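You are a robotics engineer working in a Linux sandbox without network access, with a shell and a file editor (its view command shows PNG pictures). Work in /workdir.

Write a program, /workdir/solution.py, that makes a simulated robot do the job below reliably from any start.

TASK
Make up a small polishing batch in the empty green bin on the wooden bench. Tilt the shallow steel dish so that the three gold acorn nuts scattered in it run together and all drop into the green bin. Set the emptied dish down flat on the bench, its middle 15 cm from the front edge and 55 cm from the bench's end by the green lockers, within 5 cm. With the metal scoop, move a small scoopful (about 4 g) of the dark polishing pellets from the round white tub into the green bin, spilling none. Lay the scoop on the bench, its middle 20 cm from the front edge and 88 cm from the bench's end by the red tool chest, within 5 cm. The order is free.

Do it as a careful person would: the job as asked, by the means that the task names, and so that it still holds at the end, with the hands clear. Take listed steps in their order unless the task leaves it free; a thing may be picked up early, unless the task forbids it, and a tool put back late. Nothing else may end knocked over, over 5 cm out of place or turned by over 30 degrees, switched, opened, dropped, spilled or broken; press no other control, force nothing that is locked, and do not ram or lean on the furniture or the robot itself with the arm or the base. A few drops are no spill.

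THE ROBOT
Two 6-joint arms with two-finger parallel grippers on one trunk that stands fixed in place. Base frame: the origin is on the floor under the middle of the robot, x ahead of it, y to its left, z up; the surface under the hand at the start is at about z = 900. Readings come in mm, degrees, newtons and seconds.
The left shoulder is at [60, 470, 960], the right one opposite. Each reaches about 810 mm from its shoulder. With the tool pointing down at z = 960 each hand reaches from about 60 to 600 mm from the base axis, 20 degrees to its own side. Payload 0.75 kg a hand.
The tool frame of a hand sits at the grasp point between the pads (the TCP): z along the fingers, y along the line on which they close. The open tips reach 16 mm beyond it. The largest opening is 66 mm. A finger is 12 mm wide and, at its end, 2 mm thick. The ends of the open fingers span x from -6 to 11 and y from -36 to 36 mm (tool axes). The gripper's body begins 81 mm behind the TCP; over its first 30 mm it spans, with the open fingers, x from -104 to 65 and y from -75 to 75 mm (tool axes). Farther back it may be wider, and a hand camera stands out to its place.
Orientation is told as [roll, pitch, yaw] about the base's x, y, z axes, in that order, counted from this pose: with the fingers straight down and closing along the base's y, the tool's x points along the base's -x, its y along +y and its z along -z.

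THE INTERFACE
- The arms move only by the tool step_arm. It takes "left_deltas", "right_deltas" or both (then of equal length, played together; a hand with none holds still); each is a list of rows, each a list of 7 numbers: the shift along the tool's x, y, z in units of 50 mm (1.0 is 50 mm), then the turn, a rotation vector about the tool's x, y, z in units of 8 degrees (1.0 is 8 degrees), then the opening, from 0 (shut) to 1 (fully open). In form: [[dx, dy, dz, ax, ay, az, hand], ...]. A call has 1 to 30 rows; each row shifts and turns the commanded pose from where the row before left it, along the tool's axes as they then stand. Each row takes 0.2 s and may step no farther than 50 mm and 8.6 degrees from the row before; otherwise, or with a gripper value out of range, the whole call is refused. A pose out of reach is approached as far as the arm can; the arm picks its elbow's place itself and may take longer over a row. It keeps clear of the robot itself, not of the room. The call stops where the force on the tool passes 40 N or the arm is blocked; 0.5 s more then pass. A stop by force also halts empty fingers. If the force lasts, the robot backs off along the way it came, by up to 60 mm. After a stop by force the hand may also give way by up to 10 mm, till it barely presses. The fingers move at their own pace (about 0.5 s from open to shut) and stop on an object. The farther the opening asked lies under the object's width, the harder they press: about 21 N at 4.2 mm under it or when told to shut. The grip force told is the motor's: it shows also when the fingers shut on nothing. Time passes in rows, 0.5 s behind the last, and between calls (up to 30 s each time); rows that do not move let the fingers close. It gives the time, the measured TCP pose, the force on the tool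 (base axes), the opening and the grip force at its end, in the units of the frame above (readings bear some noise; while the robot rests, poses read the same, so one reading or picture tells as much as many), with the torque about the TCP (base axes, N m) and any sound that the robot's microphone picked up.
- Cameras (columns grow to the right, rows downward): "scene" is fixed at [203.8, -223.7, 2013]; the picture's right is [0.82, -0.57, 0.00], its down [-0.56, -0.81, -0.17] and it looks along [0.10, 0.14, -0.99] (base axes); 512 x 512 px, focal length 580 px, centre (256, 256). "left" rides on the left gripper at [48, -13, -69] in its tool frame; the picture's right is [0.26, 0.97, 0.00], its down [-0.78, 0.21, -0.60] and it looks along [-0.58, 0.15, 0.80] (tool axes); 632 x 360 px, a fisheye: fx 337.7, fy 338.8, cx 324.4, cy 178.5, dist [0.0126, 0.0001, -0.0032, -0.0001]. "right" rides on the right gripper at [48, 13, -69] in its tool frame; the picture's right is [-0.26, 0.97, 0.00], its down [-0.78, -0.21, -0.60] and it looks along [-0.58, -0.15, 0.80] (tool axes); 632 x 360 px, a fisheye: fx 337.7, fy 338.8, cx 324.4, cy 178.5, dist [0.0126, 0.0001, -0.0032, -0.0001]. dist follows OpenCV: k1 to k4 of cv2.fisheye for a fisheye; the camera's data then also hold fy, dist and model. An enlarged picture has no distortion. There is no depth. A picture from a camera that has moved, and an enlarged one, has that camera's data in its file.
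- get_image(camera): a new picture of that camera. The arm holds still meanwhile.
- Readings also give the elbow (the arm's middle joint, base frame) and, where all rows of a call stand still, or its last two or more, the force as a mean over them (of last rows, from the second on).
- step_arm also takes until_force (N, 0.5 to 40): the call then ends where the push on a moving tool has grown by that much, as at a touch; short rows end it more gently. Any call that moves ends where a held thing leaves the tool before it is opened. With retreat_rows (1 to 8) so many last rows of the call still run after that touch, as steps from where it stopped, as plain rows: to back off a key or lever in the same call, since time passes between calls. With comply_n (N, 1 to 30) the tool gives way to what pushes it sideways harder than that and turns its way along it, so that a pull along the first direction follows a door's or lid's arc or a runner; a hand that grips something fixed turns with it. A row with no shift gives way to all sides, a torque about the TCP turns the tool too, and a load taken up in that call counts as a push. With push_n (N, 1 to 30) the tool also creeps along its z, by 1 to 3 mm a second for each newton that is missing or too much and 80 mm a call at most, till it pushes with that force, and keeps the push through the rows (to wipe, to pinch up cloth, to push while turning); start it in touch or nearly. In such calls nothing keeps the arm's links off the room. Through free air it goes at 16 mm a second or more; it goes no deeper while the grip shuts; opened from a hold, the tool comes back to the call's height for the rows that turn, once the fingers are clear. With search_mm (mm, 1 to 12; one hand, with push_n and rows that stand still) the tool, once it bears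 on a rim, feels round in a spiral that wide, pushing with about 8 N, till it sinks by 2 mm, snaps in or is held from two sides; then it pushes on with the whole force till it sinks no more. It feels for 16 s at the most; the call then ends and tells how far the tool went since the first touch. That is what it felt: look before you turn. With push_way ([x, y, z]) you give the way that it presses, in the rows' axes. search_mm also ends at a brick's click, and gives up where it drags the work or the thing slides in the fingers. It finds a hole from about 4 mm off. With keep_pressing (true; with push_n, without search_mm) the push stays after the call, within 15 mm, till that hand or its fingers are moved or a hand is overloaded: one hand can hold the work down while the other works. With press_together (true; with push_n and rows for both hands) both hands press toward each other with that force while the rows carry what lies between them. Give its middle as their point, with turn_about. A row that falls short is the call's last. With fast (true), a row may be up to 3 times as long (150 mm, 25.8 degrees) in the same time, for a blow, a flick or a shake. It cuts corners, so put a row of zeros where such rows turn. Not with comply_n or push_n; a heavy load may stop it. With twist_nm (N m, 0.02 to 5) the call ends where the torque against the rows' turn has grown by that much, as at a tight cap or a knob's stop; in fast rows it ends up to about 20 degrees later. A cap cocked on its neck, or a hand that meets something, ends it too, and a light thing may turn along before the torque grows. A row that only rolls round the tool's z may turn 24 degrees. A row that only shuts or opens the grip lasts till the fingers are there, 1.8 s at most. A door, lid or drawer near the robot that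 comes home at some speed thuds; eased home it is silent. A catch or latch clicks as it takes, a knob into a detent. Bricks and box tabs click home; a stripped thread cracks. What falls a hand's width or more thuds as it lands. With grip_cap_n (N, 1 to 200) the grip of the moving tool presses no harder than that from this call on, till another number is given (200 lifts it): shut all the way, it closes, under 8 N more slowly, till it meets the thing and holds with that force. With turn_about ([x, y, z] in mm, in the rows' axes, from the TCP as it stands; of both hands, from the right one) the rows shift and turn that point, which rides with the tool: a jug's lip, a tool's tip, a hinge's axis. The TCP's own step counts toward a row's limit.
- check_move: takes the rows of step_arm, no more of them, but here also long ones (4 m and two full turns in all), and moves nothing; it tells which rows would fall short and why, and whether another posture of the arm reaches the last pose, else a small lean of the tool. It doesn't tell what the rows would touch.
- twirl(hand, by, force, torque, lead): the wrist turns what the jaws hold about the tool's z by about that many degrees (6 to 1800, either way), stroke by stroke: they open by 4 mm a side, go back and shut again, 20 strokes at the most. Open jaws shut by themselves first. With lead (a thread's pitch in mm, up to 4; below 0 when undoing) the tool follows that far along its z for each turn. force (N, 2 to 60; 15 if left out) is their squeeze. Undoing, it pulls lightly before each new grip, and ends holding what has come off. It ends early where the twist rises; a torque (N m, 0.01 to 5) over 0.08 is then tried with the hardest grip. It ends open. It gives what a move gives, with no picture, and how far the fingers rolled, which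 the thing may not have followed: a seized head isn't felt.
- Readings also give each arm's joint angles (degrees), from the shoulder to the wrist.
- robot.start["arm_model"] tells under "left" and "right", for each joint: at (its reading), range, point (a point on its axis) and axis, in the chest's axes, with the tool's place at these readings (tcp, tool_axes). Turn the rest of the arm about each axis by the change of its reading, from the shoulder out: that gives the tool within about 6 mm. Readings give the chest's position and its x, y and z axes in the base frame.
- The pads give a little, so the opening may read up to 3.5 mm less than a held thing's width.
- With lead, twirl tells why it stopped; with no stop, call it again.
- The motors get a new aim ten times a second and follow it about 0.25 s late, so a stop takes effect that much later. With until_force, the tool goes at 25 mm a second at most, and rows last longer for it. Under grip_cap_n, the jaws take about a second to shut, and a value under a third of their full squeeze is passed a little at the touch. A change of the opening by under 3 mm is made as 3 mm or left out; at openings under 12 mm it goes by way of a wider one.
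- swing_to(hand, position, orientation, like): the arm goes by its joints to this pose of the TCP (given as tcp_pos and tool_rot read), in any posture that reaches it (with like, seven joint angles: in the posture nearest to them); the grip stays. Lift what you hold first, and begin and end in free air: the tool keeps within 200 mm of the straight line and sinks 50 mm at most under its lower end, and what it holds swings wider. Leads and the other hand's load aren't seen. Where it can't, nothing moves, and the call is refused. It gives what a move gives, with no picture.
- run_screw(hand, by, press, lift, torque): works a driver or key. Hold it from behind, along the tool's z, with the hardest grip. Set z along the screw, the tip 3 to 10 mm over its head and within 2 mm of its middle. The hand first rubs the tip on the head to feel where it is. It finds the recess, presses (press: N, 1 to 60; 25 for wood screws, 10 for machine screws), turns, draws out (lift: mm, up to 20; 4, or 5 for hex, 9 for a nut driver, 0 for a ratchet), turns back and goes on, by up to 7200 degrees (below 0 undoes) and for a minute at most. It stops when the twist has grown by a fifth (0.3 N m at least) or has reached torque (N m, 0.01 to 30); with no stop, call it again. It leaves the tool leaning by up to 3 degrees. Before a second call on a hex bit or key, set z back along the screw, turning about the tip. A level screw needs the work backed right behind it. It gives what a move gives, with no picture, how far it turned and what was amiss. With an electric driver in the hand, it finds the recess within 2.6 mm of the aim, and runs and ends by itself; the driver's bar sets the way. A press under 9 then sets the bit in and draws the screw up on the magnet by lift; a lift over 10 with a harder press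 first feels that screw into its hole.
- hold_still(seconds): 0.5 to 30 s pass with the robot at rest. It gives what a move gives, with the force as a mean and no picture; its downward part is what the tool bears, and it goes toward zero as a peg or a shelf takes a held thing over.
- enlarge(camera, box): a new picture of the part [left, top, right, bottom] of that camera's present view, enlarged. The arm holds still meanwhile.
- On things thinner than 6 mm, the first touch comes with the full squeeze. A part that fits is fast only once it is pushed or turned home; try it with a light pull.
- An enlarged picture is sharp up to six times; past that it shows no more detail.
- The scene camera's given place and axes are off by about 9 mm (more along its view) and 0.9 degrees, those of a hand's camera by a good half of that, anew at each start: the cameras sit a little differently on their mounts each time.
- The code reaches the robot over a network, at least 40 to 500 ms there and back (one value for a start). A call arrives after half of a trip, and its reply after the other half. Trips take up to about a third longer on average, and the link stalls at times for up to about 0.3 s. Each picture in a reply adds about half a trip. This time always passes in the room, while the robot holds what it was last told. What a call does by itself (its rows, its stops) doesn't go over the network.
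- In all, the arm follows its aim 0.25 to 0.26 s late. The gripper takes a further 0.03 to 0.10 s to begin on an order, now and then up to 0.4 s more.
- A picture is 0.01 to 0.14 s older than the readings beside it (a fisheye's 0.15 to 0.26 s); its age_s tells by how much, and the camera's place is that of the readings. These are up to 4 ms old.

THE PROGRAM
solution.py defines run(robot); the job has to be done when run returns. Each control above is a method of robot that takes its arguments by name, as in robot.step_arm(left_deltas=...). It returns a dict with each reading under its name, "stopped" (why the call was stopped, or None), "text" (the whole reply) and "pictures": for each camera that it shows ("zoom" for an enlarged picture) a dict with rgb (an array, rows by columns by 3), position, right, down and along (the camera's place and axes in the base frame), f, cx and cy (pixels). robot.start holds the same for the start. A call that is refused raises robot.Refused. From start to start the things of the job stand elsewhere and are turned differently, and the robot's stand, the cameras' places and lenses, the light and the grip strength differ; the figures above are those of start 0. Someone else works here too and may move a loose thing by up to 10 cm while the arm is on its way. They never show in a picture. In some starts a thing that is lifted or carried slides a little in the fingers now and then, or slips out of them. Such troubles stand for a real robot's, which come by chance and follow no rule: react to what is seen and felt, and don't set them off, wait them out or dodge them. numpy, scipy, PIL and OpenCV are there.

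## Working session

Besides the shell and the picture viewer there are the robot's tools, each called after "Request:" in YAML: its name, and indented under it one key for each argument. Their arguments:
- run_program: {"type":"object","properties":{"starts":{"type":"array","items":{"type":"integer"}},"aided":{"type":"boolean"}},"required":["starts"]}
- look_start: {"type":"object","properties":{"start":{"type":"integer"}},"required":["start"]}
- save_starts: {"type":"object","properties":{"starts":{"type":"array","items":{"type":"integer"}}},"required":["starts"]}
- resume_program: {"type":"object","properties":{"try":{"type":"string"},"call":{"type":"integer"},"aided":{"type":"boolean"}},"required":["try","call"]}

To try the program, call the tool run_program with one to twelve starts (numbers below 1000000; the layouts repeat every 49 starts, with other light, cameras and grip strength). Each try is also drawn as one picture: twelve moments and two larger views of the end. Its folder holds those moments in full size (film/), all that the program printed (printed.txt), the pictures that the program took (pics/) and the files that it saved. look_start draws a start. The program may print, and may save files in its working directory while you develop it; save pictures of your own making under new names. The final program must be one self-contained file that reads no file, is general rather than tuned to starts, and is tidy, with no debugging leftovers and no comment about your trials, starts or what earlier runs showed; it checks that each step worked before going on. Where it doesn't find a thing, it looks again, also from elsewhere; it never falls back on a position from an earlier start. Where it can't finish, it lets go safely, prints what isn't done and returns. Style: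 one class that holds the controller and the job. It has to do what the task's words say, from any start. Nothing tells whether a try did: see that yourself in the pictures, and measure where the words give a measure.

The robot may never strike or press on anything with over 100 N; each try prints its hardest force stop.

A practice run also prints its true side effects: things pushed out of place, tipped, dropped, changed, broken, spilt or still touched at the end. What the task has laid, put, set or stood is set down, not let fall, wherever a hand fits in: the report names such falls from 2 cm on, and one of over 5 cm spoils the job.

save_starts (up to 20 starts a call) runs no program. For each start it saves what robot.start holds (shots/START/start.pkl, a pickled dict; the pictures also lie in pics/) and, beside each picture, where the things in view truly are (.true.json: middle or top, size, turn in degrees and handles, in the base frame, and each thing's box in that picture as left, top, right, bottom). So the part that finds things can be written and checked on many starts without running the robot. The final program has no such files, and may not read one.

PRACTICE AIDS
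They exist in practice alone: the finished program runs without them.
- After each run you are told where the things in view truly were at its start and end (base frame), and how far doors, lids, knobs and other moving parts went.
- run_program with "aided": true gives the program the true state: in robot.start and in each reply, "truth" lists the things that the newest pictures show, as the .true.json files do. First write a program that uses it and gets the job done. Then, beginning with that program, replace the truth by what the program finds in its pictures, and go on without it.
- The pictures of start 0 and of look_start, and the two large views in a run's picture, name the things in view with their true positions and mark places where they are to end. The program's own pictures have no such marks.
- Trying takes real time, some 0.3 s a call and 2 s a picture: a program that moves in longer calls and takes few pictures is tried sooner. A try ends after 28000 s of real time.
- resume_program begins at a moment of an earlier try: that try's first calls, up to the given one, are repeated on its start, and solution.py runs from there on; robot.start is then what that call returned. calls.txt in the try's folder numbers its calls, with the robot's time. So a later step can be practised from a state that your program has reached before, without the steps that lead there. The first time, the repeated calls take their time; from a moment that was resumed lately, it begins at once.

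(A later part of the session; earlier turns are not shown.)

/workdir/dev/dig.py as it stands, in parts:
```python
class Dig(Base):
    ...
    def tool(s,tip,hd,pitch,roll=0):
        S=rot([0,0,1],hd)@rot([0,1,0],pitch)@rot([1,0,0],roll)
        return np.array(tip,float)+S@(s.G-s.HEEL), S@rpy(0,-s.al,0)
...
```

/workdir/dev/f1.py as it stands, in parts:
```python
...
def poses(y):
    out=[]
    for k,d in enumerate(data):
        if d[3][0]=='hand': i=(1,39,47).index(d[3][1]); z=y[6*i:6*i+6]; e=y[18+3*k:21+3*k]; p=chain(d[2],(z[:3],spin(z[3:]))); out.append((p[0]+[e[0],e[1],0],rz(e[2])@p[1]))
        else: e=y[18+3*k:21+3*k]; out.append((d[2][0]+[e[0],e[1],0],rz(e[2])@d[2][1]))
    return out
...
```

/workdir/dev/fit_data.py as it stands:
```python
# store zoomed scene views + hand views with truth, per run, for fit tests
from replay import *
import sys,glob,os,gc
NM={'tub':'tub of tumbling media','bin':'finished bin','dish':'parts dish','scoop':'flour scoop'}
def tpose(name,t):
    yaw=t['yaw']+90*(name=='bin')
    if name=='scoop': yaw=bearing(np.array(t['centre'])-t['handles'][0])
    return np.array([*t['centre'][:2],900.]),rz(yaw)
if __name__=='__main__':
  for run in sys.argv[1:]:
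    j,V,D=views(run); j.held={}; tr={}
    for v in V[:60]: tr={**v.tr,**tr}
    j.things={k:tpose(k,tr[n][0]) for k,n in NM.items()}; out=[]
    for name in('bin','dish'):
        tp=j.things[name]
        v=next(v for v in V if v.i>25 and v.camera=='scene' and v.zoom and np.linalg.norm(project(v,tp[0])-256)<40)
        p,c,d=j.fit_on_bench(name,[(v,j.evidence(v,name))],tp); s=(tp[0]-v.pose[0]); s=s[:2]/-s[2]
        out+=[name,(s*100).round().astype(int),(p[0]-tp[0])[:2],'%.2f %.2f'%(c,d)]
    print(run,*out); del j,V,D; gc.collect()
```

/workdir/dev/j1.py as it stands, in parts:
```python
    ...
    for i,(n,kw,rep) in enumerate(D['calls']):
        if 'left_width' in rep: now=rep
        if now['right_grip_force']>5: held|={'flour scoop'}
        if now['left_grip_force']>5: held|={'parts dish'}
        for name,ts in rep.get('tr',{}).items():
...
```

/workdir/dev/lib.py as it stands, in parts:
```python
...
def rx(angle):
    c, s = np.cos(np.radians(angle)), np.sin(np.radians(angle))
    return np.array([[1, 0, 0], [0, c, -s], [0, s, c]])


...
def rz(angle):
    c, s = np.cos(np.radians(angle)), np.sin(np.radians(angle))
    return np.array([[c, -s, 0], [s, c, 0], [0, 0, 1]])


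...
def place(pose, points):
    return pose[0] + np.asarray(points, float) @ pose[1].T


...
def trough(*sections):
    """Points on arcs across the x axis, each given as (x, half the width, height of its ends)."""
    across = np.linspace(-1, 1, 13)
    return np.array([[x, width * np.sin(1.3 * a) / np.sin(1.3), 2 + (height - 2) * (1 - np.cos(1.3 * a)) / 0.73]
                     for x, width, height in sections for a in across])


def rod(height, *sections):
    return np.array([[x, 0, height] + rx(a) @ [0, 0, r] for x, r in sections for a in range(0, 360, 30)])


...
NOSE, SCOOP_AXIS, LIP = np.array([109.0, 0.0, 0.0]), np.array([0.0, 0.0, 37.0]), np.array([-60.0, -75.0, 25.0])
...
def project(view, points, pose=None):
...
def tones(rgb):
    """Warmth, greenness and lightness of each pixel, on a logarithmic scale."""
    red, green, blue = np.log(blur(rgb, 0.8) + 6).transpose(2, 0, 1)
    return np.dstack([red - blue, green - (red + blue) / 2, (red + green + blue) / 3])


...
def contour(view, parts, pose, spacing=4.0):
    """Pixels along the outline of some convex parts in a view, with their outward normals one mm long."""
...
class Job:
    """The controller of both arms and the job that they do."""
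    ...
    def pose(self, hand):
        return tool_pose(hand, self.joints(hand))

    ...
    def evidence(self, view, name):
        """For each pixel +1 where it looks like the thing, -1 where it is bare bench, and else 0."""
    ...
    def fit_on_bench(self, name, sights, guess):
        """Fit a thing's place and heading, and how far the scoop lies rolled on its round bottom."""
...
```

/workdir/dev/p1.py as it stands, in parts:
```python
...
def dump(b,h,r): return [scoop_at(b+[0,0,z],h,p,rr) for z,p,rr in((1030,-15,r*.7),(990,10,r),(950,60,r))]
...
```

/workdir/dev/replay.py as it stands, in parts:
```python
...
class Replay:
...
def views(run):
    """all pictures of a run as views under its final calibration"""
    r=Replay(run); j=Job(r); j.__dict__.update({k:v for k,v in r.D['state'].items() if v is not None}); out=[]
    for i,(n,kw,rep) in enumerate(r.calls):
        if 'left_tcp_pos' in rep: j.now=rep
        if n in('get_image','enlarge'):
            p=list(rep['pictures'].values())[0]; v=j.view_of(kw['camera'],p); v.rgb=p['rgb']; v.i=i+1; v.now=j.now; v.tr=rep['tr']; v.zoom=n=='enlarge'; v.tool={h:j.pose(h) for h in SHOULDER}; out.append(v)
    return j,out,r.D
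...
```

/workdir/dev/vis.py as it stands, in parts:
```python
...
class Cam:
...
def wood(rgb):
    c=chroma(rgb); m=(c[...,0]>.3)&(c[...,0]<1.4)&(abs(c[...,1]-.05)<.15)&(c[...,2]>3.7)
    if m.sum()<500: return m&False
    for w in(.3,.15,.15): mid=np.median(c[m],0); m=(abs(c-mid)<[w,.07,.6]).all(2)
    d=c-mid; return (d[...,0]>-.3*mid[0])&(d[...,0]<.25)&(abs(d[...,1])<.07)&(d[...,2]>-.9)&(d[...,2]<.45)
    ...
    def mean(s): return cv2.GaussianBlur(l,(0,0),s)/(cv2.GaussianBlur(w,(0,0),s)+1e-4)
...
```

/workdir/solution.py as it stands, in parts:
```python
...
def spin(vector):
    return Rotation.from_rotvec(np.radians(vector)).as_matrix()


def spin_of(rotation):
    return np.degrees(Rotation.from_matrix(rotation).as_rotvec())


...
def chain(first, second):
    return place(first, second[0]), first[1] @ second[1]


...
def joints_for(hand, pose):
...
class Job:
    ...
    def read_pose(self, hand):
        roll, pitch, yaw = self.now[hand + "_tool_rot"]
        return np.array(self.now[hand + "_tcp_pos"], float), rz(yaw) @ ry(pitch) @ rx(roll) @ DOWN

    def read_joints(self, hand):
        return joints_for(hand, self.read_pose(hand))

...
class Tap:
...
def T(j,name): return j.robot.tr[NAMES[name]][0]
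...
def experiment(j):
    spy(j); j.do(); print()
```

View /workdir/dev/m.png

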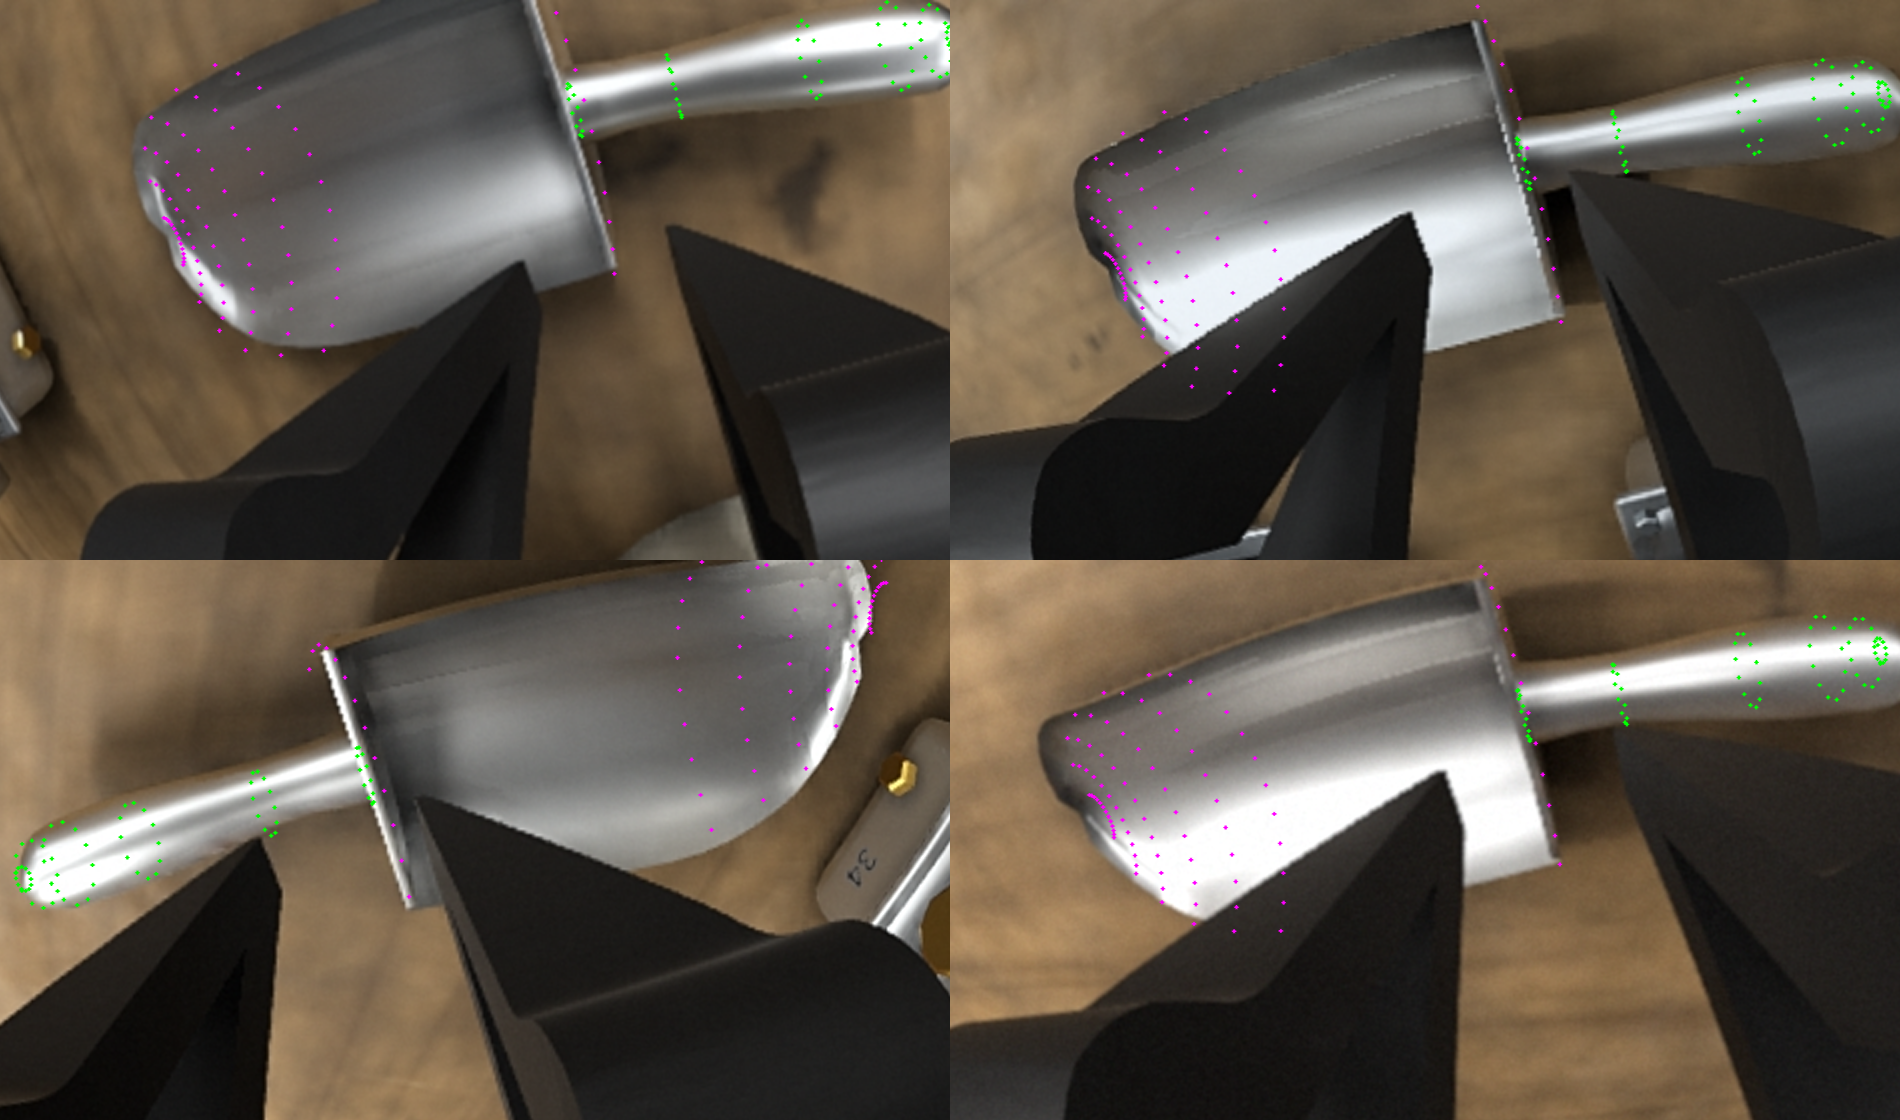

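```bash
cd /workdir/dev; cat > k5.py <<'EOF'
# collect other views of the free scoop: scene zooms and far hand views
from replay import *
import sys,gc,glob,os
from fit_data import tpose,NM
out=[]
for run in ['026_start0','026_start9','029_start16','029_start24','029_start33','029_start48','029_start6','029_start7']:
    j,V,D=views(run); seen=set()
    for n,v in enumerate(V):
        t=v.tr.get(NM['scoop'],[None])[0]
        if not t or v.now['right_grip_force']>5 or v.i>300: continue
        c=np.array(t['centre']); u=project(v,c); sz=np.array(v.rgb.shape[1::-1]); dist=np.linalg.norm(c-v.pose[0])
        if v.camera=='scene':
            if not v.zoom or np.abs(u-256).max()>40 or np.linalg.norm(v.tool['right'][0]-c)<330 or v.i<20: continue
        elif v.zoom or (u<60).any() or (u>sz-60).any() or dist>420 or dist<200: continue
        key=(v.camera,tuple(np.round(c/10)),tuple(np.round(v.pose[0]/30)))
        if key in seen: continue
        seen.add(key); v.t=t; v.run=run; v.front=j.front; v.wood=j.wood[v.camera]; v.now=None; del v.tone; out.append(v)
    print(run,[k[0][0] for k in seen]); del j,V,D; gc.collect()
pickle.dump(out,open('far.pkl','wb'))
EOF
python3 k5.py
cat > k6.py <<'EOF'
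from replay import *
import lib
from fit_data import tpose
from scipy.sparse import lil_matrix
V=[v for v in pickle.load(open('hov.pkl','rb')) if np.linalg.norm(np.array(v.after['centre'])-v.t['centre'])<20 and v.t['tilt'] in(0,21) and v.i!=99 and v.run[:3]>='025']+[v for v in pickle.load(open('far.pkl','rb')) if v.t['tilt']==0]
class S: start=None
XS=[-23,15,53,70,85,97,105,109.5]
s0=np.array([36,36.5,37.5,37.5,35,29,20,8, 33,33,33,28,23,16,10,5, 25, 3,8.3,10,8.7,7,6,-23])
def shape(s):
    return [trough(*zip([s[23]]+XS[1:],s[:8],s[8:16])),rod(s[16],*zip((-109.5,-105,-95,-75,-45,s[23]),s[17:23]))]
for v in V:
    j=Job(S); j.front=v.front; v.tone=tones(v.rgb)-v.wood; v.e=np.minimum(j.evidence(v,'scoop'),1); v.tp=tpose('scoop',v.t)
    p,c,d=j.fit_on_bench('scoop',[(v,v.e)],v.tp); v.p0=place(p,SCOOP_AXIS); v.c=c; v.d=d; v.x=np.zeros(4); v.e=v.e.astype(np.float16); v.tone=None
V=[v for v in V if v.c>.45 and v.d<.1]; print(len(V),[v.camera[0] for v in V])
def po(v,x):
    R=v.tp[1]@rz(x[3])@rx(v.t['tilt']); return v.p0+v.tp[1]@x[:3]-R@SCOOP_AXIS,R
def edges(v,parts,reach):
    P,N=contour(v,parts,po(v,v.x),3.); d=np.arange(-reach,reach+.01,.25)
    E=cv2.remap(v.e.astype(np.float32),(P[:,None]+N[:,None]*d[:,None]).astype(np.float32),None,cv2.INTER_LINEAR)
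    ok=(E[:,:3].min(1)>.5)&(E[:,-3:].max(1)<-.5)&((np.abs(E)<.2).sum(1)<5); pos=-reach+.25*(np.clip(E,-.5,.5)+.5).sum(1)-.125
    v.k=np.linalg.norm(N[0]); return (P+N*pos[:,None])[ok]
def dist(v,parts,x):
    out=[]
    for part in parts:
        h=cv2.convexHull(project(v,place(po(v,x),part)).astype(np.float32),returnPoints=False)[:,0]; h=project(v,place(po(v,x),part))[h]
        sd=np.roll(h,-1,0)-h; n=sd[:,::-1]*[1,-1]/(np.linalg.norm(sd,axis=1,keepdims=True)+1e-9); out.append(((v.U[:,None]-h)*n).sum(2).max(1))
    return np.min(out,0)/v.k
def dense(s):
    b,h=shape(s); b=b.reshape(8,13,3); b=np.concatenate([b,(b[:3-1]+b[1:3])/2]).reshape(-1,3); return [b,h]
s=s0.copy()
for it,reach in enumerate((6,4,3)):
    for v in V: v.U=edges(v,shape(s),reach)
    def res(z):
        parts=shape(z[:24]); r=[]
        for i,v in enumerate(V):
            x=z[24+4*i:28+4*i]; r+=[dist(v,parts,x)*(1 if v.camera!='scene' else .7),[x[2]/(1.2 if v.camera!='scene' else .1)]]
        return np.concatenate(r+[(z[:24]-s0)/4])
    z=np.concatenate([s]+[v.x for v in V]); m=len(res(z)); J=lil_matrix((m,len(z))); J[:,:24]=1; k=0
    for i,v in enumerate(V): J[k:k+len(v.U)+1,24+4*i:28+4*i]=1; k+=len(v.U)+1
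    f=least_squares(res,z,jac_sparsity=J,loss='soft_l1',f_scale=.5,max_nfev=25,diff_step=None); s=f.x[:24]
    for i,v in enumerate(V): v.x=f.x[24+4*i:28+4*i]
    print(it,np.sqrt(np.mean(f.fun**2)).round(2),np.median(np.abs(f.fun)).round(2),s[:8],s[8:16],s[16:])
print([(v.run[4:].replace('start',''),round(v.x[2],1),round(v.x[3],1)) for v in V if v.camera!='scene'])
pickle.dump(s,open('shape.pkl','wb'))
EOF
time python3 k6.py
```

```text
026_start0 ['s', 'r', 'r', 'r', 'r', 's']
026_start9 ['r', 'r', 'r', 's', 's', 'r']
029_start16 ['s', 's', 'r', 's', 'r']
029_start24 ['s', 's', 'r', 'r', 'r', 'r', 'r']
029_start33 ['s', 'r', 's', 'r', 'r', 'r']
029_start48 ['r', 'r', 's', 'r', 'r', 's', 's', 's']
029_start6 ['s', 'r', 's', 'l', 'r', 'r', 'r', 'r', 's']
029_start7 ['r', 'r', 's', 'r', 's', 's', 'r']
70 ['r', 'r', 'r', 'r', 'r', 'r', 'r', 'r', 'r', 'r', 'r', 'r', 'r', 'r', 'r', 'r', 'r', 'r', 'r', 'r', 'r', 'r', 'r', 'r', 'r', 'r', 'r', 'r', 's', 's', 'r', 'r', 'r', 'r', 's', 's', 'r', 's', 's', 'r', 'r', 'r', 'r', 'r', 's', 'r', 'r', 'r', 'r', 's', 'r', 'r', 'r', 'r', 's', 's', 's', 'r', 'r', 'r', 'r', 'r', 's', 'r', 'r', 'r', 'r', 's', 's', 's']
0 1.47 0.68 [35.4 37.6 37.2 36.5 35.3 28.6 18.7  8.6] [31.5 30.3 32.9 29.1 23.3 16.3  9.4  3.8] [ 19.8   7.6   9.3  10.2   9.4   6.8   6.  -23. ]
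1 1.15 0.58 [35.1 37.9 37.1 36.4 35.4 29.4 18.5  8.2] [32.8 30.5 34.7 30.6 24.7 17.7 10.8  4.2] [ 19.9   7.6   9.3  10.3   9.4   7.3   6.  -22.7]
2 0.91 0.46 [35.2 38.4 36.4 36.7 35.7 29.4 18.9  8.4] [33.3 29.5 36.9 31.3 25.5 18.7 11.8  4.5] [ 19.6   7.7   9.4  10.3   9.5   7.3   5.9 -22.5]
[('0', np.float64(-2.1), np.float64(-1.7)), ('7', np.float64(-0.2), np.float64(-1.3)), ('9', np.float64(-3.1), np.float64(-1.1)), ('9', np.float64(-3.5), np.float64(1.0)), ('0', np.float64(4.3), np.float64(0.0)), ('6', np.float64(-1.0), np.float64(0.4)), ('0', np.float64(3.7), np.float64(-0.4)), ('6', np.float64(-1.3), np.float64(0.2)), ('16', np.float64(-4.3), np.float64(-0.9)), ('16', np.float64(-5.0), np.float64(-1.3)), ('16', np.float64(-3.4), np.float64(-0.7)), ('16', np.float64(3.2), np.float64(-2.4)), ('24', np.float64(4.9), np.float64(-0.1)), ('24', np.float64(3.7), np.float64(-0.2)), ('33', np.float64(-0.2), np.float64(-1.4)), ('33', np.float64(5.1), np.float64(-1.4)), ('33', np.float64(6.0), np.float64(0.3)), ('48', np.float64(-0.1), np.float64(-1.0)), ('48', np.float64(2.5), np.float64(-2.5)), ('48', np.float64(1.5), np.float64(0.8)), ('6', np.float64(-2.3), np.float64(0.3)), ('6', np.float64(-2.3), np.float64(-1.2)), ('6', np.float64(-3.6), np.float64(-1.4)), ('7', np.float64(2.7), np.float64(0.2)), ('0', np.float64(3.1), np.float64(-0.8)), ('0', np.float64(3.8), np.float64(2.3)), ('0', np.float64(-0.5), np.float64(1.8)), ('0', np.float64(-19.7), np.float64(-3.3)), ('9', np.float64(4.8), np.float64(2.7)), ('9', np.float64(8.5), np.float64(-0.3)), ('9', np.float64(-0.2), np.float64(-1.4)), ('9', np.float64(16.9), np.float64(-0.5)), ('16', np.float64(-0.0), np.float64(-8.5)), ('24', np.float64(-10.1), np.float64(-2.3)), ('24', np.float64(10.8), np.float64(0.5)), ('24', np.float64(7.1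), np.float64(1.9)), ('24', np.float64(-5.1), np.float64(-2.2)), ('24', np.float64(-6.1), np.float64(-2.8)), ('33', np.float64(-0.4), np.float64(-0.5)), ('33', np.float64(-15.4), np.float64(-1.5)), ('33', np.float64(-13.1), np.float64(-1.4)), ('33', np.float64(7.0), np.float64(-0.6)), ('48', np.float64(7.2), np.float64(-0.8)), ('48', np.float64(-0.1), np.float64(-2.8)), ('48', np.float64(0.2), np.float64(-3.5)), ('48', np.float64(6.8), np.float64(2.4)), ('6', np.float64(-10.0), np.float64(-0.9)), ('6', np.float64(-0.1), np.float64(-0.6)), ('6', np.float64(-3.5), np.float64(-1.4)), ('6', np.float64(-5.9), np.float64(3.0)), ('6', np.float64(0.0), np.float64(-3.4)), ('7', np.float64(10.4), np.float64(-0.6)), ('7', np.float64(11.7), np.float64(1.8)), ('7', np.float64(-11.6), np.float64(-2.1)), ('7', np.float64(-0.5), np.float64(-0.5))]
real	0m57.978s
user	0m57.170s
sys	0m0.519s
```

```bash
cd /workdir/dev; sed -i "s/if v.t\['tilt'\]==0\]/if v.t['tilt']==0 and v.camera=='scene']/; s/\[(z\[:24\]-s0)\/4\]/[(z[:24]-s0)\/6,[(z[16]-25)*10],np.diff(z[:3],2)*2,np.diff(z[8:11],2)*2]/; s/x\[2\]\/(1.2 if/x[2]\/(3 if/; s/max_nfev=25/max_nfev=60,tr_solver='exact'/; s/jac_sparsity=J,/jac=lambda z:approx_derivative(res,z,method='2-point',abs_step=.02,sparsity=J).toarray(),/; s/enumerate((6,4,3))/enumerate((7,5,4,3))/" k6.py; sed -i "1a from scipy.optimize._numdiff import approx_derivative" k6.py; sed -i "s/round(v.x\[2\],1),round(v.x\[3\],1)/int(round(v.x[2]))/" k6.py; time python3 k6.py | cut -c1-600
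```

```text
39 ['r', 'r', 'r', 'r', 'r', 'r', 'r', 'r', 'r', 'r', 'r', 'r', 'r', 'r', 'r', 'r', 'r', 'r', 'r', 'r', 'r', 'r', 'r', 'r', 's', 's', 's', 's', 's', 's', 's', 's', 's', 's', 's', 's', 's', 's', 's']
0 1.22 0.55 [36.2 36.3 39.2 37.2 36.4 30.  20.2  8.4] [33.1 32.6 32.3 29.9 23.9 18.1 11.6  2. ] [ 25.    5.2   8.6  10.    9.4   7.5   5.5 -22.9]
1 1.08 0.51 [36.8 36.  35.9 30.7 38.4 31.2 21.4  7.9] [32.5 31.1 38.9 37.8 23.6 19.4 12.5  2. ] [ 25.    5.9   8.9  10.    9.4   7.4   5.6 -23.1]
2 0.96 0.47 [37.6 36.3 36.1 31.8 38.6 31.5 21.7  7.6] [31.8 29.3 39.4 37.4 24.1 20.  13.4  2. ] [ 25.    6.3   9.   10.1   9.2   7.4   5.9 -23.2]
3 0.77 0.4 [38.  37.  36.4 33.  38.7 32.1 21.9  8.4] [31.  30.8 39.2 36.7 24.8 20.4 14.2  2. ] [ 25.    5.5   8.9  10.1   9.2   7.4   6.  -23. ]
[('0', -5), ('7', -4), ('9', -8), ('9', -6), ('0', 3), ('6', -3), ('0', 1), ('6', -4), ('16', -8), ('16', -8), ('16', -10), ('16', 1), ('24', 1), ('24', 0), ('33', -2), ('33', 3), ('33', 4), ('48', -2), ('48', 0), ('48', -1), ('6', -5), ('6', -5), ('6', -6), ('7', 0)]
real	1m3.094s
user	1m24.065s
sys	0m0.388s
```

```bash
cd /workdir/dev; sed -i "s/@rx(v.t\['tilt'\])/@rx(v.t['tilt']-10.5)/; s/(z\[16\]-25)\*10/(z[16]-25)*1/" k6.py; time python3 k6.py | cut -c1-600
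```

```text
39 ['r', 'r', 'r', 'r', 'r', 'r', 'r', 'r', 'r', 'r', 'r', 'r', 'r', 'r', 'r', 'r', 'r', 'r', 'r', 'r', 'r', 'r', 'r', 'r', 's', 's', 's', 's', 's', 's', 's', 's', 's', 's', 's', 's', 's', 's', 's']
0 0.66 0.29 [35.7 38.1 38.2 37.5 36.1 30.5 20.5 11.3] [28.3 28.3 28.  23.  16.6  9.5  5.9  2.3] [ 19.7   7.4   9.1  10.3   9.2   7.4   5.9 -23.3]
1 0.63 0.28 [35.7 38.  38.2 37.5 36.2 30.5 20.6 11.2] [28.5 28.5 28.1 23.2 16.8  9.8  6.3  2.5] [ 20.    7.5   9.2  10.3   9.2   7.4   5.8 -23.2]
2 0.59 0.29 [35.8 38.1 38.3 37.6 36.2 30.7 20.8 11.4] [28.  27.9 27.8 22.9 16.5  9.5  5.8  2.3] [ 19.2   7.8   9.3  10.3   9.2   7.4   5.9 -23.2]
3 0.53 0.28 [35.8 38.  38.3 37.6 36.2 30.7 20.9 11.6] [28.7 28.7 28.5 23.5 17.2 10.3  6.6  3.1] [ 20.2   7.6   9.3  10.2   9.2   7.4   5.9 -23.2]
[('0', 2), ('7', 2), ('9', -2), ('9', -4), ('0', 5), ('6', -1), ('0', 5), ('6', -1), ('16', -1), ('16', 0), ('16', -1), ('16', 4), ('24', 4), ('24', 2), ('33', 4), ('33', 7), ('33', 6), ('48', 0), ('48', 4), ('48', 2), ('6', -2), ('6', -1), ('6', -2), ('7', 3)]
real	0m44.769s
user	0m58.525s
sys	0m0.303s
```

```bash
cd /workdir/dev; cat > k7.py <<'EOF'
# tracking errors of the moves inside take()
import sys,types,pickle,numpy as np,gc
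from replay import Replay
class Done(BaseException): pass
for run in sys.argv[2:]:
    M=types.ModuleType('m'); exec(open(f'/workdir/runs/{run}/solution.py').read(),M.__dict__)
    r=Replay(run); j=M.Job(M.Tap(r)); j.marks=[]; M.print=lambda *x,**k:None; st=dict(n=None,out=[])
    t=j.take; mv=j.move
    def take(name,g):
        st.update(n=name,out=[])
        try: t(name,g)
        finally:
            st['n']=None; print(run[4:],r.i,name,' '.join(st['out'][1:]),flush=True)
            if r.i>int(sys.argv[1]): raise Done
    def move(hand,*poses,**k):
        ok=mv(hand,*poses,**k)
        if st['n'] in j.things:
            e=(j.pose(hand)[0]-poses[-1][0])@j.things[st['n']][1]; a=np.linalg.norm(M.spin_of(j.pose(hand)[1].T@poses[-1][1]))
            st['out'].append('%d:%s'%(poses[-1][0][2]-900,','.join('%+d'%round(x) for x in e)))
        return ok
    j.take=take; j.move=move
    try: M.experiment(j)
    except Done: pass
    del r,j,M; gc.collect()
EOF
(timeout 550 python3 k7.py 200 029_start16 029_start24 029_start6 > /tmp/a.txt &  timeout 550 python3 k7.py 200 029_start7 029_start33 026_start9 > /tmp/b.txt; wait); cat /tmp/a.txt /tmp/b.txt
```

```text
start16 48 scoop 94:+1,+5,-7
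start16 64 scoop 94:+2,+5,-9
start16 85 scoop 94:-1,+4,-6 64:+0,-4,+7 64:+2,+0,+1 38:-1,+3,-5 38:+1,-1,-4 38:+0,+2,+1 38:+0,-1,+3
start16 108 scoop 86:+2,-3,+0 54:+0,-1,-3 54:+0,-2,-4 54:-2,+2,+1 26:+1,+0,+2 26:-1,+1,+1 26:+0,+0,+0
start16 159 dish 83:-2,-2,-1 51:+2,+2,+2 51:-1,-1,-1 23:+0,+0,+1
start16 185 dish 83:+0,+0,+0 51:+1,+0,-1 23:-1,-1,-1 23:-1,+0,-1
start24 52 scoop 93:+1,-1,+0 61:+0,-1,-1 34:-1,-1,+0
start24 103 scoop 92:-1,+1,-4 61:-1,+0,+1 33:+1,+2,-1 33:-3,-1,-1 33:+3,-1,-1 33:-2,+1,-2
start24 150 scoop 93:-1,+2,-2 62:-1,-2,+2 62:+0,+1,-2 35:+0,+1,+1 35:-3,-1,-2 35:+1,-1,-1 35:-1,+0,+0
start24 202 dish 83:+0,-1,+2 51:+0,-1,+0 23:+0,-1,+0
start6 56 scoop 93:+3,+5,-9 58:+0,-2,+0 30:+0,+4,+13 30:+1,+3,+10 30:+1,+1,+10 30:-1,-8,-9
start6 107 scoop 87:-1,-2,-6 53:+0,+1,+4 53:+0,+2,+1 26:-1,+1,+0 26:+1,-1,+0 26:+1,+2,+0 26:-3,-3,-3
start6 160 scoop 87:-2,-1,-3 53:+1,+0,+3 53:-3,+0,-2 53:+4,+2,+2 53:-2,-1,-4 26:+2,+2,+2 26:-2,-1,+0 26:+0,+0,-1
start6 216 dish 83:-1,-2,+0 51:+0,+2,+0 23:-1,-2,+0 23:+0,+1,-3 23:-1,-2,+0 23:-1,+4,-1
start7 49 scoop 93:+1,+4,+2
start7 74 scoop 94:-2,+1,+0 62:+0,+0,+0 34:-1,-1,+0
start7 122 scoop 94:-1,+1,+1 62:-2,-1,-2 62:+2,+1,+2 62:-1,+1,-5 62:+0,+0,+2 34:+0,-1,+1 34:+0,+1,+0
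start7 175 dish 83:+0,-4,-1 51:+1,+3,+0 51:+0,+0,+1 23:+0,-3,+0 23:+0,-2,+0 23:+0,+3,+0 23:+0,+3,+0
start33 54 scoop 92:-3,+1,+2 61:+4,+0,-2 61:-2,-1,+1 61:+1,+1,-2 61:+0,-2,+0 33:+0,+0,+1
start33 81 scoop 87:-4,-1,-5 56:+0,+0,+3 56:+0,+0,-1 28:+2,-1,+1 28:+0,+0,-2 28:+0,-2,-3 28:-3,+3,+1
start33 129 scoop 94:+1,+2,-4 63:+0,-2,+0 35:+1,+1,+4 35:+1,-1,+0
start33 181 scoop 94:+2,+1,-4 63:+2,-3,-1 63:-1,+3,+0 63:+0,-4,+2 63:+1,+4,+3 36:+0,-3,-1 36:-1,+1,-1 36:+0,+0,+2 36:+1,-1,+1
start33 227 scoop 87:-2,+1,-4 56:-1,+1,+4 56:+0,+0,-2 28:+1,+0,+0
start9 61 scoop 90:+2,+2,-10 59:+0,+2,+8 59:+0,+1,-1 31:-2,+1,+0 31:+1,+0,-4 31:-1,+0,+0
start9 108 scoop 94:+1,+2,-2 62:-1,-1,+1 34:-2,+0,+0 34:+1,-1,-1
start9 163 dish 83:-1,+0,+2 51:+0,+0,+0 23:+0,+1,-1
```

```bash
cd /workdir/dev; cat > k8.py <<'EOF'
# commanded minus read joints after each call
import sys,types,pickle,numpy as np,gc
from replay import Replay
class Done(BaseException): pass
for run in sys.argv[2:]:
    M=types.ModuleType('m'); exec(open(f'/workdir/runs/{run}/solution.py').read(),M.__dict__)
    r=Replay(run); j=M.Job(M.Tap(r)); j.marks=[]; M.print=lambda *x,**k:None
    cmd={h:j.read_pose(h) for h in M.SHOULDER}; out=[]; old=Replay.__getattr__
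    def step(**kw):
        if r.i>int(sys.argv[1]): raise Done
        q0={h:j.read_joints(h) for h in cmd}; rep=old(r,'step_arm')(**kw); keep=j.now; j.now=rep
        for h in cmd:
            if h+'_deltas' in kw:
                Q=[M.joints_for(h,cmd[h])]
                for row in kw[h+'_deltas']:
                    cmd[h]=M.chain(cmd[h],(np.array(row[:3])*50,M.spin(np.array(row[3:6])*8))); Q.append(M.joints_for(h,cmd[h]))
                if rep['stopped']: cmd[h]=j.read_pose(h)
                out.append(dict(i=r.i,h=h,Q=np.array(Q),q0=q0[h],q=j.read_joints(h),stop=bool(rep['stopped']),held=rep[h+'_grip_force']>5,f=rep[h+'_contact_force']))
        j.now=keep; return rep
    r.step_arm=step
    try: M.experiment(j)
    except Done: pass
    pickle.dump(out,open(f'trail_{run}.pkl','wb')); del r,j,M; gc.collect()
EOF
(timeout 550 python3 k8.py 120 029_start16 029_start24 029_start6 &  timeout 550 python3 k8.py 120 029_start7 029_start33 026_start9; wait); python3 - <<'EOF'
import pickle,numpy as np
np.set_printoptions(precision=2,suppress=True,linewidth=200,sign='+',floatmode='fixed')
for o in pickle.load(open('/workdir/dev/trail_029_start16.pkl','rb')):
    if o['h']=='right' and (o['i']<45 or 72<o['i']<110): print(o['i'],len(o['Q'])-1,np.round(o['q']).astype(int)[[1,2,4]],'moved',np.clip(o['q']-o['q0'],-9.99,9.99),'trail',o['Q'][-1]-o['q'],'S'*o['stop'])
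EOF
```

```text
1 18 [ -30  +86 +110] moved [-9.99 -9.99 +9.99 +1.42 -9.99 -9.99] trail [+2.56 -1.14 -0.32 -1.65 -0.09 +1.88] 
7 16 [ -10 +100  +95] moved [+9.99 +9.99 +9.99 +9.99 -9.99 -9.99] trail [+0.69 +0.45 -0.05 -0.37 -0.50 -0.06] 
10 30 [ -16 +106  +90] moved [+9.99 -5.94 +6.20 -9.99 -5.11 -9.99] trail [-0.03 -0.50 -0.09 -0.49 -0.29 -0.61] 
13 21 [ -9 +89 +96] moved [-9.99 +6.07 -9.99 +5.82 +5.83 +9.99] trail [-0.16 +0.57 -0.41 -0.37 +0.23 +0.04] 
16 17 [ -5 +93 +95] moved [+5.43 +4.33 +3.67 +9.99 -1.08 +9.99] trail [-0.01 +0.66 +0.29 +0.09 -0.26 -0.06] 
19 15 [ -40 +120  +81] moved [-9.99 -9.99 +9.99 +9.99 -9.99 +4.46] trail [+1.69 -0.53 -0.10 -1.11 -1.48 +1.28] 
22 11 [ +23  +59 +115] moved [+9.99 +9.99 -9.99 +9.99 +9.99 -9.99] trail [+0.32 +0.44 -1.45 -0.13 +0.53 +0.40] 
25 17 [ -30  +84 +109] moved [-9.99 -9.99 +9.99 -9.99 -5.85 -9.99] trail [+2.93 -1.39 +0.64 -2.19 -0.77 +1.97] 
27 11 [+11 +47 +97] moved [+9.99 +9.99 -9.99 -9.99 -9.99 +9.99] trail [+1.21 -0.32 -0.41 -1.79 -0.29 +0.52] 
30 11 [ -30  +85 +110] moved [-9.99 -9.99 +9.99 +9.99 +9.99 -9.99] trail [+2.32 -0.97 -0.01 -1.66 -0.11 +1.56] 
42 1 [ -30  +85 +110] moved [-0.06 -0.02 +0.08 +0.11 +0.04 -0.02] trail [+2.38 -0.95 -0.09 -1.77 -0.16 +1.58] 
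43 16 [ +50  +19 +121] moved [+9.99 +9.99 -9.99 +0.67 +9.99 +7.90] trail [+0.32 -0.24 -0.26 -0.91 +0.16 -0.17] 
44 1 [ +43  +38 +109] moved [+0.50 -6.05 +9.99 +0.25 -9.99 +0.08] trail [+0.38 -3.54 +2.45 -0.59 -1.45 +0.02] 
73 16 [ +49  +19 +122] moved [+9.99 +9.99 -9.99 +4.65 +8.16 +8.31] trail [-37.43 -70.10 +69.08  -9.00 -19.16  +4.20] 
74 2 [ +43  +38 +108] moved [+0.04 -6.32 +9.99 -0.82 -9.99 -0.34] trail [-39.11 -65.72 +56.07  -8.77 -12.31  +3.86] 
77 2 [ +51  +27 +120] moved [-0.66 +8.29 -9.99 +1.68 +9.99 -0.44] trail [-41.79 -67.79 +67.05  -7.49 -19.44  +1.28] 
78 1 [ +54  +24 +121] moved [+0.08 +2.32 -2.86 -0.87 +1.57 -0.12] trail [-40.98 -69.07 +70.43  -7.63 -21.56  +2.02] 
79 4 [ +48  +43 +109] moved [+0.21 -6.24 +9.99 +0.49 -9.99 -0.39] trail [-41.27 -64.79 +58.28  -7.19 -15.13  +2.16] 
80 1 [ +47  +43 +110] moved [-0.15 -0.15 +0.03 -0.20 +0.95 -0.65] trail [-41.58 -65.43 +56.82  -7.63 -14.14  +2.62] 
81 1 [ +47  +42 +109] moved [+0.17 -0.34 -0.36 -0.21 -0.83 +1.49] trail [-40.81 -65.38 +56.80  -7.55 -14.41  +2.65] 
82 1 [ +47  +42 +111] moved [-0.31 +0.09 -0.67 +0.72 +1.29 -1.32] trail [-41.61 -65.11 +57.70  -7.31 -14.44  +1.85] 
83 2 [ +47  +42 +111] moved [-0.01 +0.01 +0.03 -0.00 +0.07 -0.01] trail [-41.60 -65.12 +57.67  -7.31 -14.51  +1.86] 
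84 2 [ +47  +40 +112] moved [+0.31 -0.18 -1.38 -0.79 +1.54 +1.00] trail [-40.50 -64.60 +58.03  -7.73 -14.53  +2.88] 
85 4 [ +49  +25 +124] moved [+0.16 +2.41 -9.99 +0.88 +9.99 +0.17] trail [-38.05 -71.39 +60.91  -8.27 -10.91  +3.27] S
86 2 [ +49  +25 +124] moved [-0.00 -0.03 +0.00 -0.01 -0.07 -0.01] trail [+0.00 +0.03 -0.00 +0.01 +0.07 +0.01] 
87 6 [ +49  +23 +124] moved [-0.01 -0.10 -2.10 +0.06 +0.10 +0.05] trail [ -0.20  -0.57 -10.95  +0.80 +12.41  +1.02] 
88 1 [ +49  +23 +124] moved [+0.00 -0.03 +0.07 -0.00 -0.05 -0.00] trail [ -0.20  -0.54 -11.03  +0.80 +12.46  +1.02] 
89 14 [ -28  +82 +111] moved [-9.99 -9.99 +9.99 -5.21 -9.99 -6.65] trail [ -6.77  +5.31 -17.83  +1.17 +11.52  -5.89] 
95 1 [ -28  +82 +111] moved [+0.00 +0.00 +0.00 +0.00 +0.00 +0.00] trail [ -6.72  +5.51 -18.19  +1.37 +11.68  -6.16] 
96 29 [ +5 +76 +77] moved [+9.99 +9.99 -5.97 -2.34 -9.99 -9.99] trail [+0.26 -1.75 -8.51 +0.10 +9.60 -1.07] 
97 5 [  +5 +100  +53] moved [-0.30 +0.24 +9.99 -0.88 -9.99 +2.07] trail [-0.01 -5.66 -2.36 +0.58 +8.24 -0.61] 
100 2 [  +9 +103  +47] moved [+0.09 +3.29 +2.82 -0.48 -6.60 +0.71] trail [+0.41 -6.88 -1.35 +0.75 +8.12 -0.77] 
101 1 [  +9 +103  +47] moved [+0.08 -0.00 +0.05 -0.02 +0.15 -0.10] trail [+0.33 -8.31 -2.58 +0.76 +8.95 -0.95] 
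102 1 [  +9 +103  +47] moved [+0.07 -0.24 -0.45 +0.01 -0.12 +0.39] trail [-0.14 -8.34 -3.25 +0.87 +9.15 -1.13] 
103 4 [ +11 +105  +42] moved [-0.44 +2.32 +2.34 -0.27 -4.79 +0.06] trail [-0.06 -7.53 -0.76 +0.82 +8.33 -1.13] 
104 1 [ +11 +104  +42] moved [+0.23 +0.44 -0.49 +0.08 +0.34 -0.05] trail [+0.39 -7.41 -1.84 +0.54 +9.21 -0.91] 
105 1 [ +11 +104  +42] moved [-0.01 +0.03 -0.02 -0.47 +0.35 +0.05] trail [-0.06 -7.73 -0.78 +0.82 +8.67 -0.87] 
106 2 [ +11 +105  +42] moved [-0.02 -0.00 +0.09 -0.11 -0.06 +0.26] trail [-0.04 -7.73 -0.87 +0.94 +8.74 -1.13] 
107 2 [ +11 +103  +45] moved [-0.15 -0.80 -1.41 +1.00 +2.59 -0.95] trail [-0.15 -8.86 -2.61 +0.98 +8.93 -1.02] 
108 4 [ +6 +92 +60] moved [-0.00 -4.96 -9.99 +1.00 +9.99 -1.59] trail [+0.29 -6.13 -5.97 +0.45 +9.77 -0.75] 
109 19 [ +6 +84 +42] moved [+9.99 +0.23 -7.89 -9.99 -9.99 +9.99] trail [+2.08 -2.11 -8.52 +3.58 +8.99 -5.34] 
```

```bash
cd /workdir/dev; cat > k9.py <<'EOF'
# nuts during the pour, in the dish's frame at the start and relative to the bin
from replay import *
import sys,glob,os,gc
for pat in sys.argv[1:]:
  for run in sorted(os.path.basename(p) for p in glob.glob('/workdir/runs/'+pat)):
    r=Replay(run); D=r.D; j=Job(r); j.zero=D['state']['zero']; tr={}; b0=None
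    for i,(n,kw,rep) in enumerate(D['calls']):
        tr.update(rep['tr'])
        if n=='step_arm' and rep['left_grip_force']>5 and rep['left_width']>1 and tr['parts dish'][0]['tilt']>50:
            j.now=rep; b=tr['finished bin'][0]; b0=b0 or b; d=tr['parts dish'][0]
            nuts=[t for k,v in tr.items() if 'nut' in k and 'acorn' in k for t in v]
            print(run[1:].replace('_start',':'),i+1,'tilt',d['tilt'],'yaw',d['yaw'],'dish',np.array(d['centre'])-[*b0['centre'][:2],900],'bin',np.subtract(b['centre'],b0['centre'])[:2],b['yaw']-90,[np.round(np.array(t['centre'])-[*b['centre'][:2],900]).astype(int).tolist() for t in nuts])
    del r,D,j; gc.collect()
EOF
python3 k9.py '026*' 029_start16 029_start24 029_start33 029_start7; python3 -c "
import pickle;D=pickle.load(open('/workdir/runs/029_start16/log.pkl','rb'));print(D['calls'][185][2]['tr'].keys())"
```

```text
26:0 106 tilt 90 yaw -36.0 dish [ 28.  17. 165.] bin [0. 0.] 0.0 [[6, 25, 119], [27, 9, 102], [49, -6, 119]]
26:0 107 tilt 121 yaw -58.0 dish [ -4. -24. 154.] bin [  1. -13.] 5.0 [[-37, -18, 19], [-56, 26, 17], [55, -10, 19]]
26:9 167 tilt 90 yaw -46.0 dish [ 31.   6. 166.] bin [0. 0.] -172.0 [[12, 17, 122], [22, 6, 96], [40, -13, 114]]
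26:9 168 tilt 120 yaw -69.0 dish [ -8. -28. 157.] bin [-13.  -5.] -172.0 [[9, -30, 17], [-60, 26, 17], [36, 5, 17]]
29:16 190 tilt 89 yaw -23.0 dish [ 30.  18. 160.] bin [0. 0.] 5.0 [[20, 13, 92], [47, 1, 107], [72, -9, 124]]
29:16 191 tilt 119 yaw -46.0 dish [  2. -24. 151.] bin [1. 0.] 5.0 [[57, -15, 17], [-26, 33, 17], [14, -79, 15]]
29:24 209 tilt 92 yaw -31.0 dish [ 28.  25. 162.] bin [0. 0.] 4.0 [[5, 32, 119], [25, 21, 96], [49, 7, 113]]
29:24 210 tilt 122 yaw -53.0 dish [  2. -20. 158.] bin [-7. -4.] 4.0 [[-48, -14, 21], [-20, 10, 19], [44, -13, 17]]
29:33 525 tilt 90 yaw -47.0 dish [ 36.  10. 164.] bin [0. 0.] 0.0 [[16, 22, 121], [27, 11, 94], [45, -9, 111]]
29:33 526 tilt 120 yaw -69.0 dish [ -4. -24. 160.] bin [-4. -4.] -1.0 [[-7, -28, 17], [-42, -29, 17], [32, -29, 17]]
29:7 180 tilt 91 yaw -37.0 dish [ 30.  18. 163.] bin [0. 0.] 0.0 [[9, 25, 119], [20, 17, 93], [44, -1, 109]]
29:7 181 tilt 121 yaw -59.0 dish [ -4. -23. 159.] bin [-3. -2.] 0.0 [[-34, -18, 17], [-58, 19, 19], [3, -8, 17]]
dict_keys(['parts dish', 'finished bin', 'tarnished acorn nut', 'flour scoop', 'tub of tumbling media'])
```

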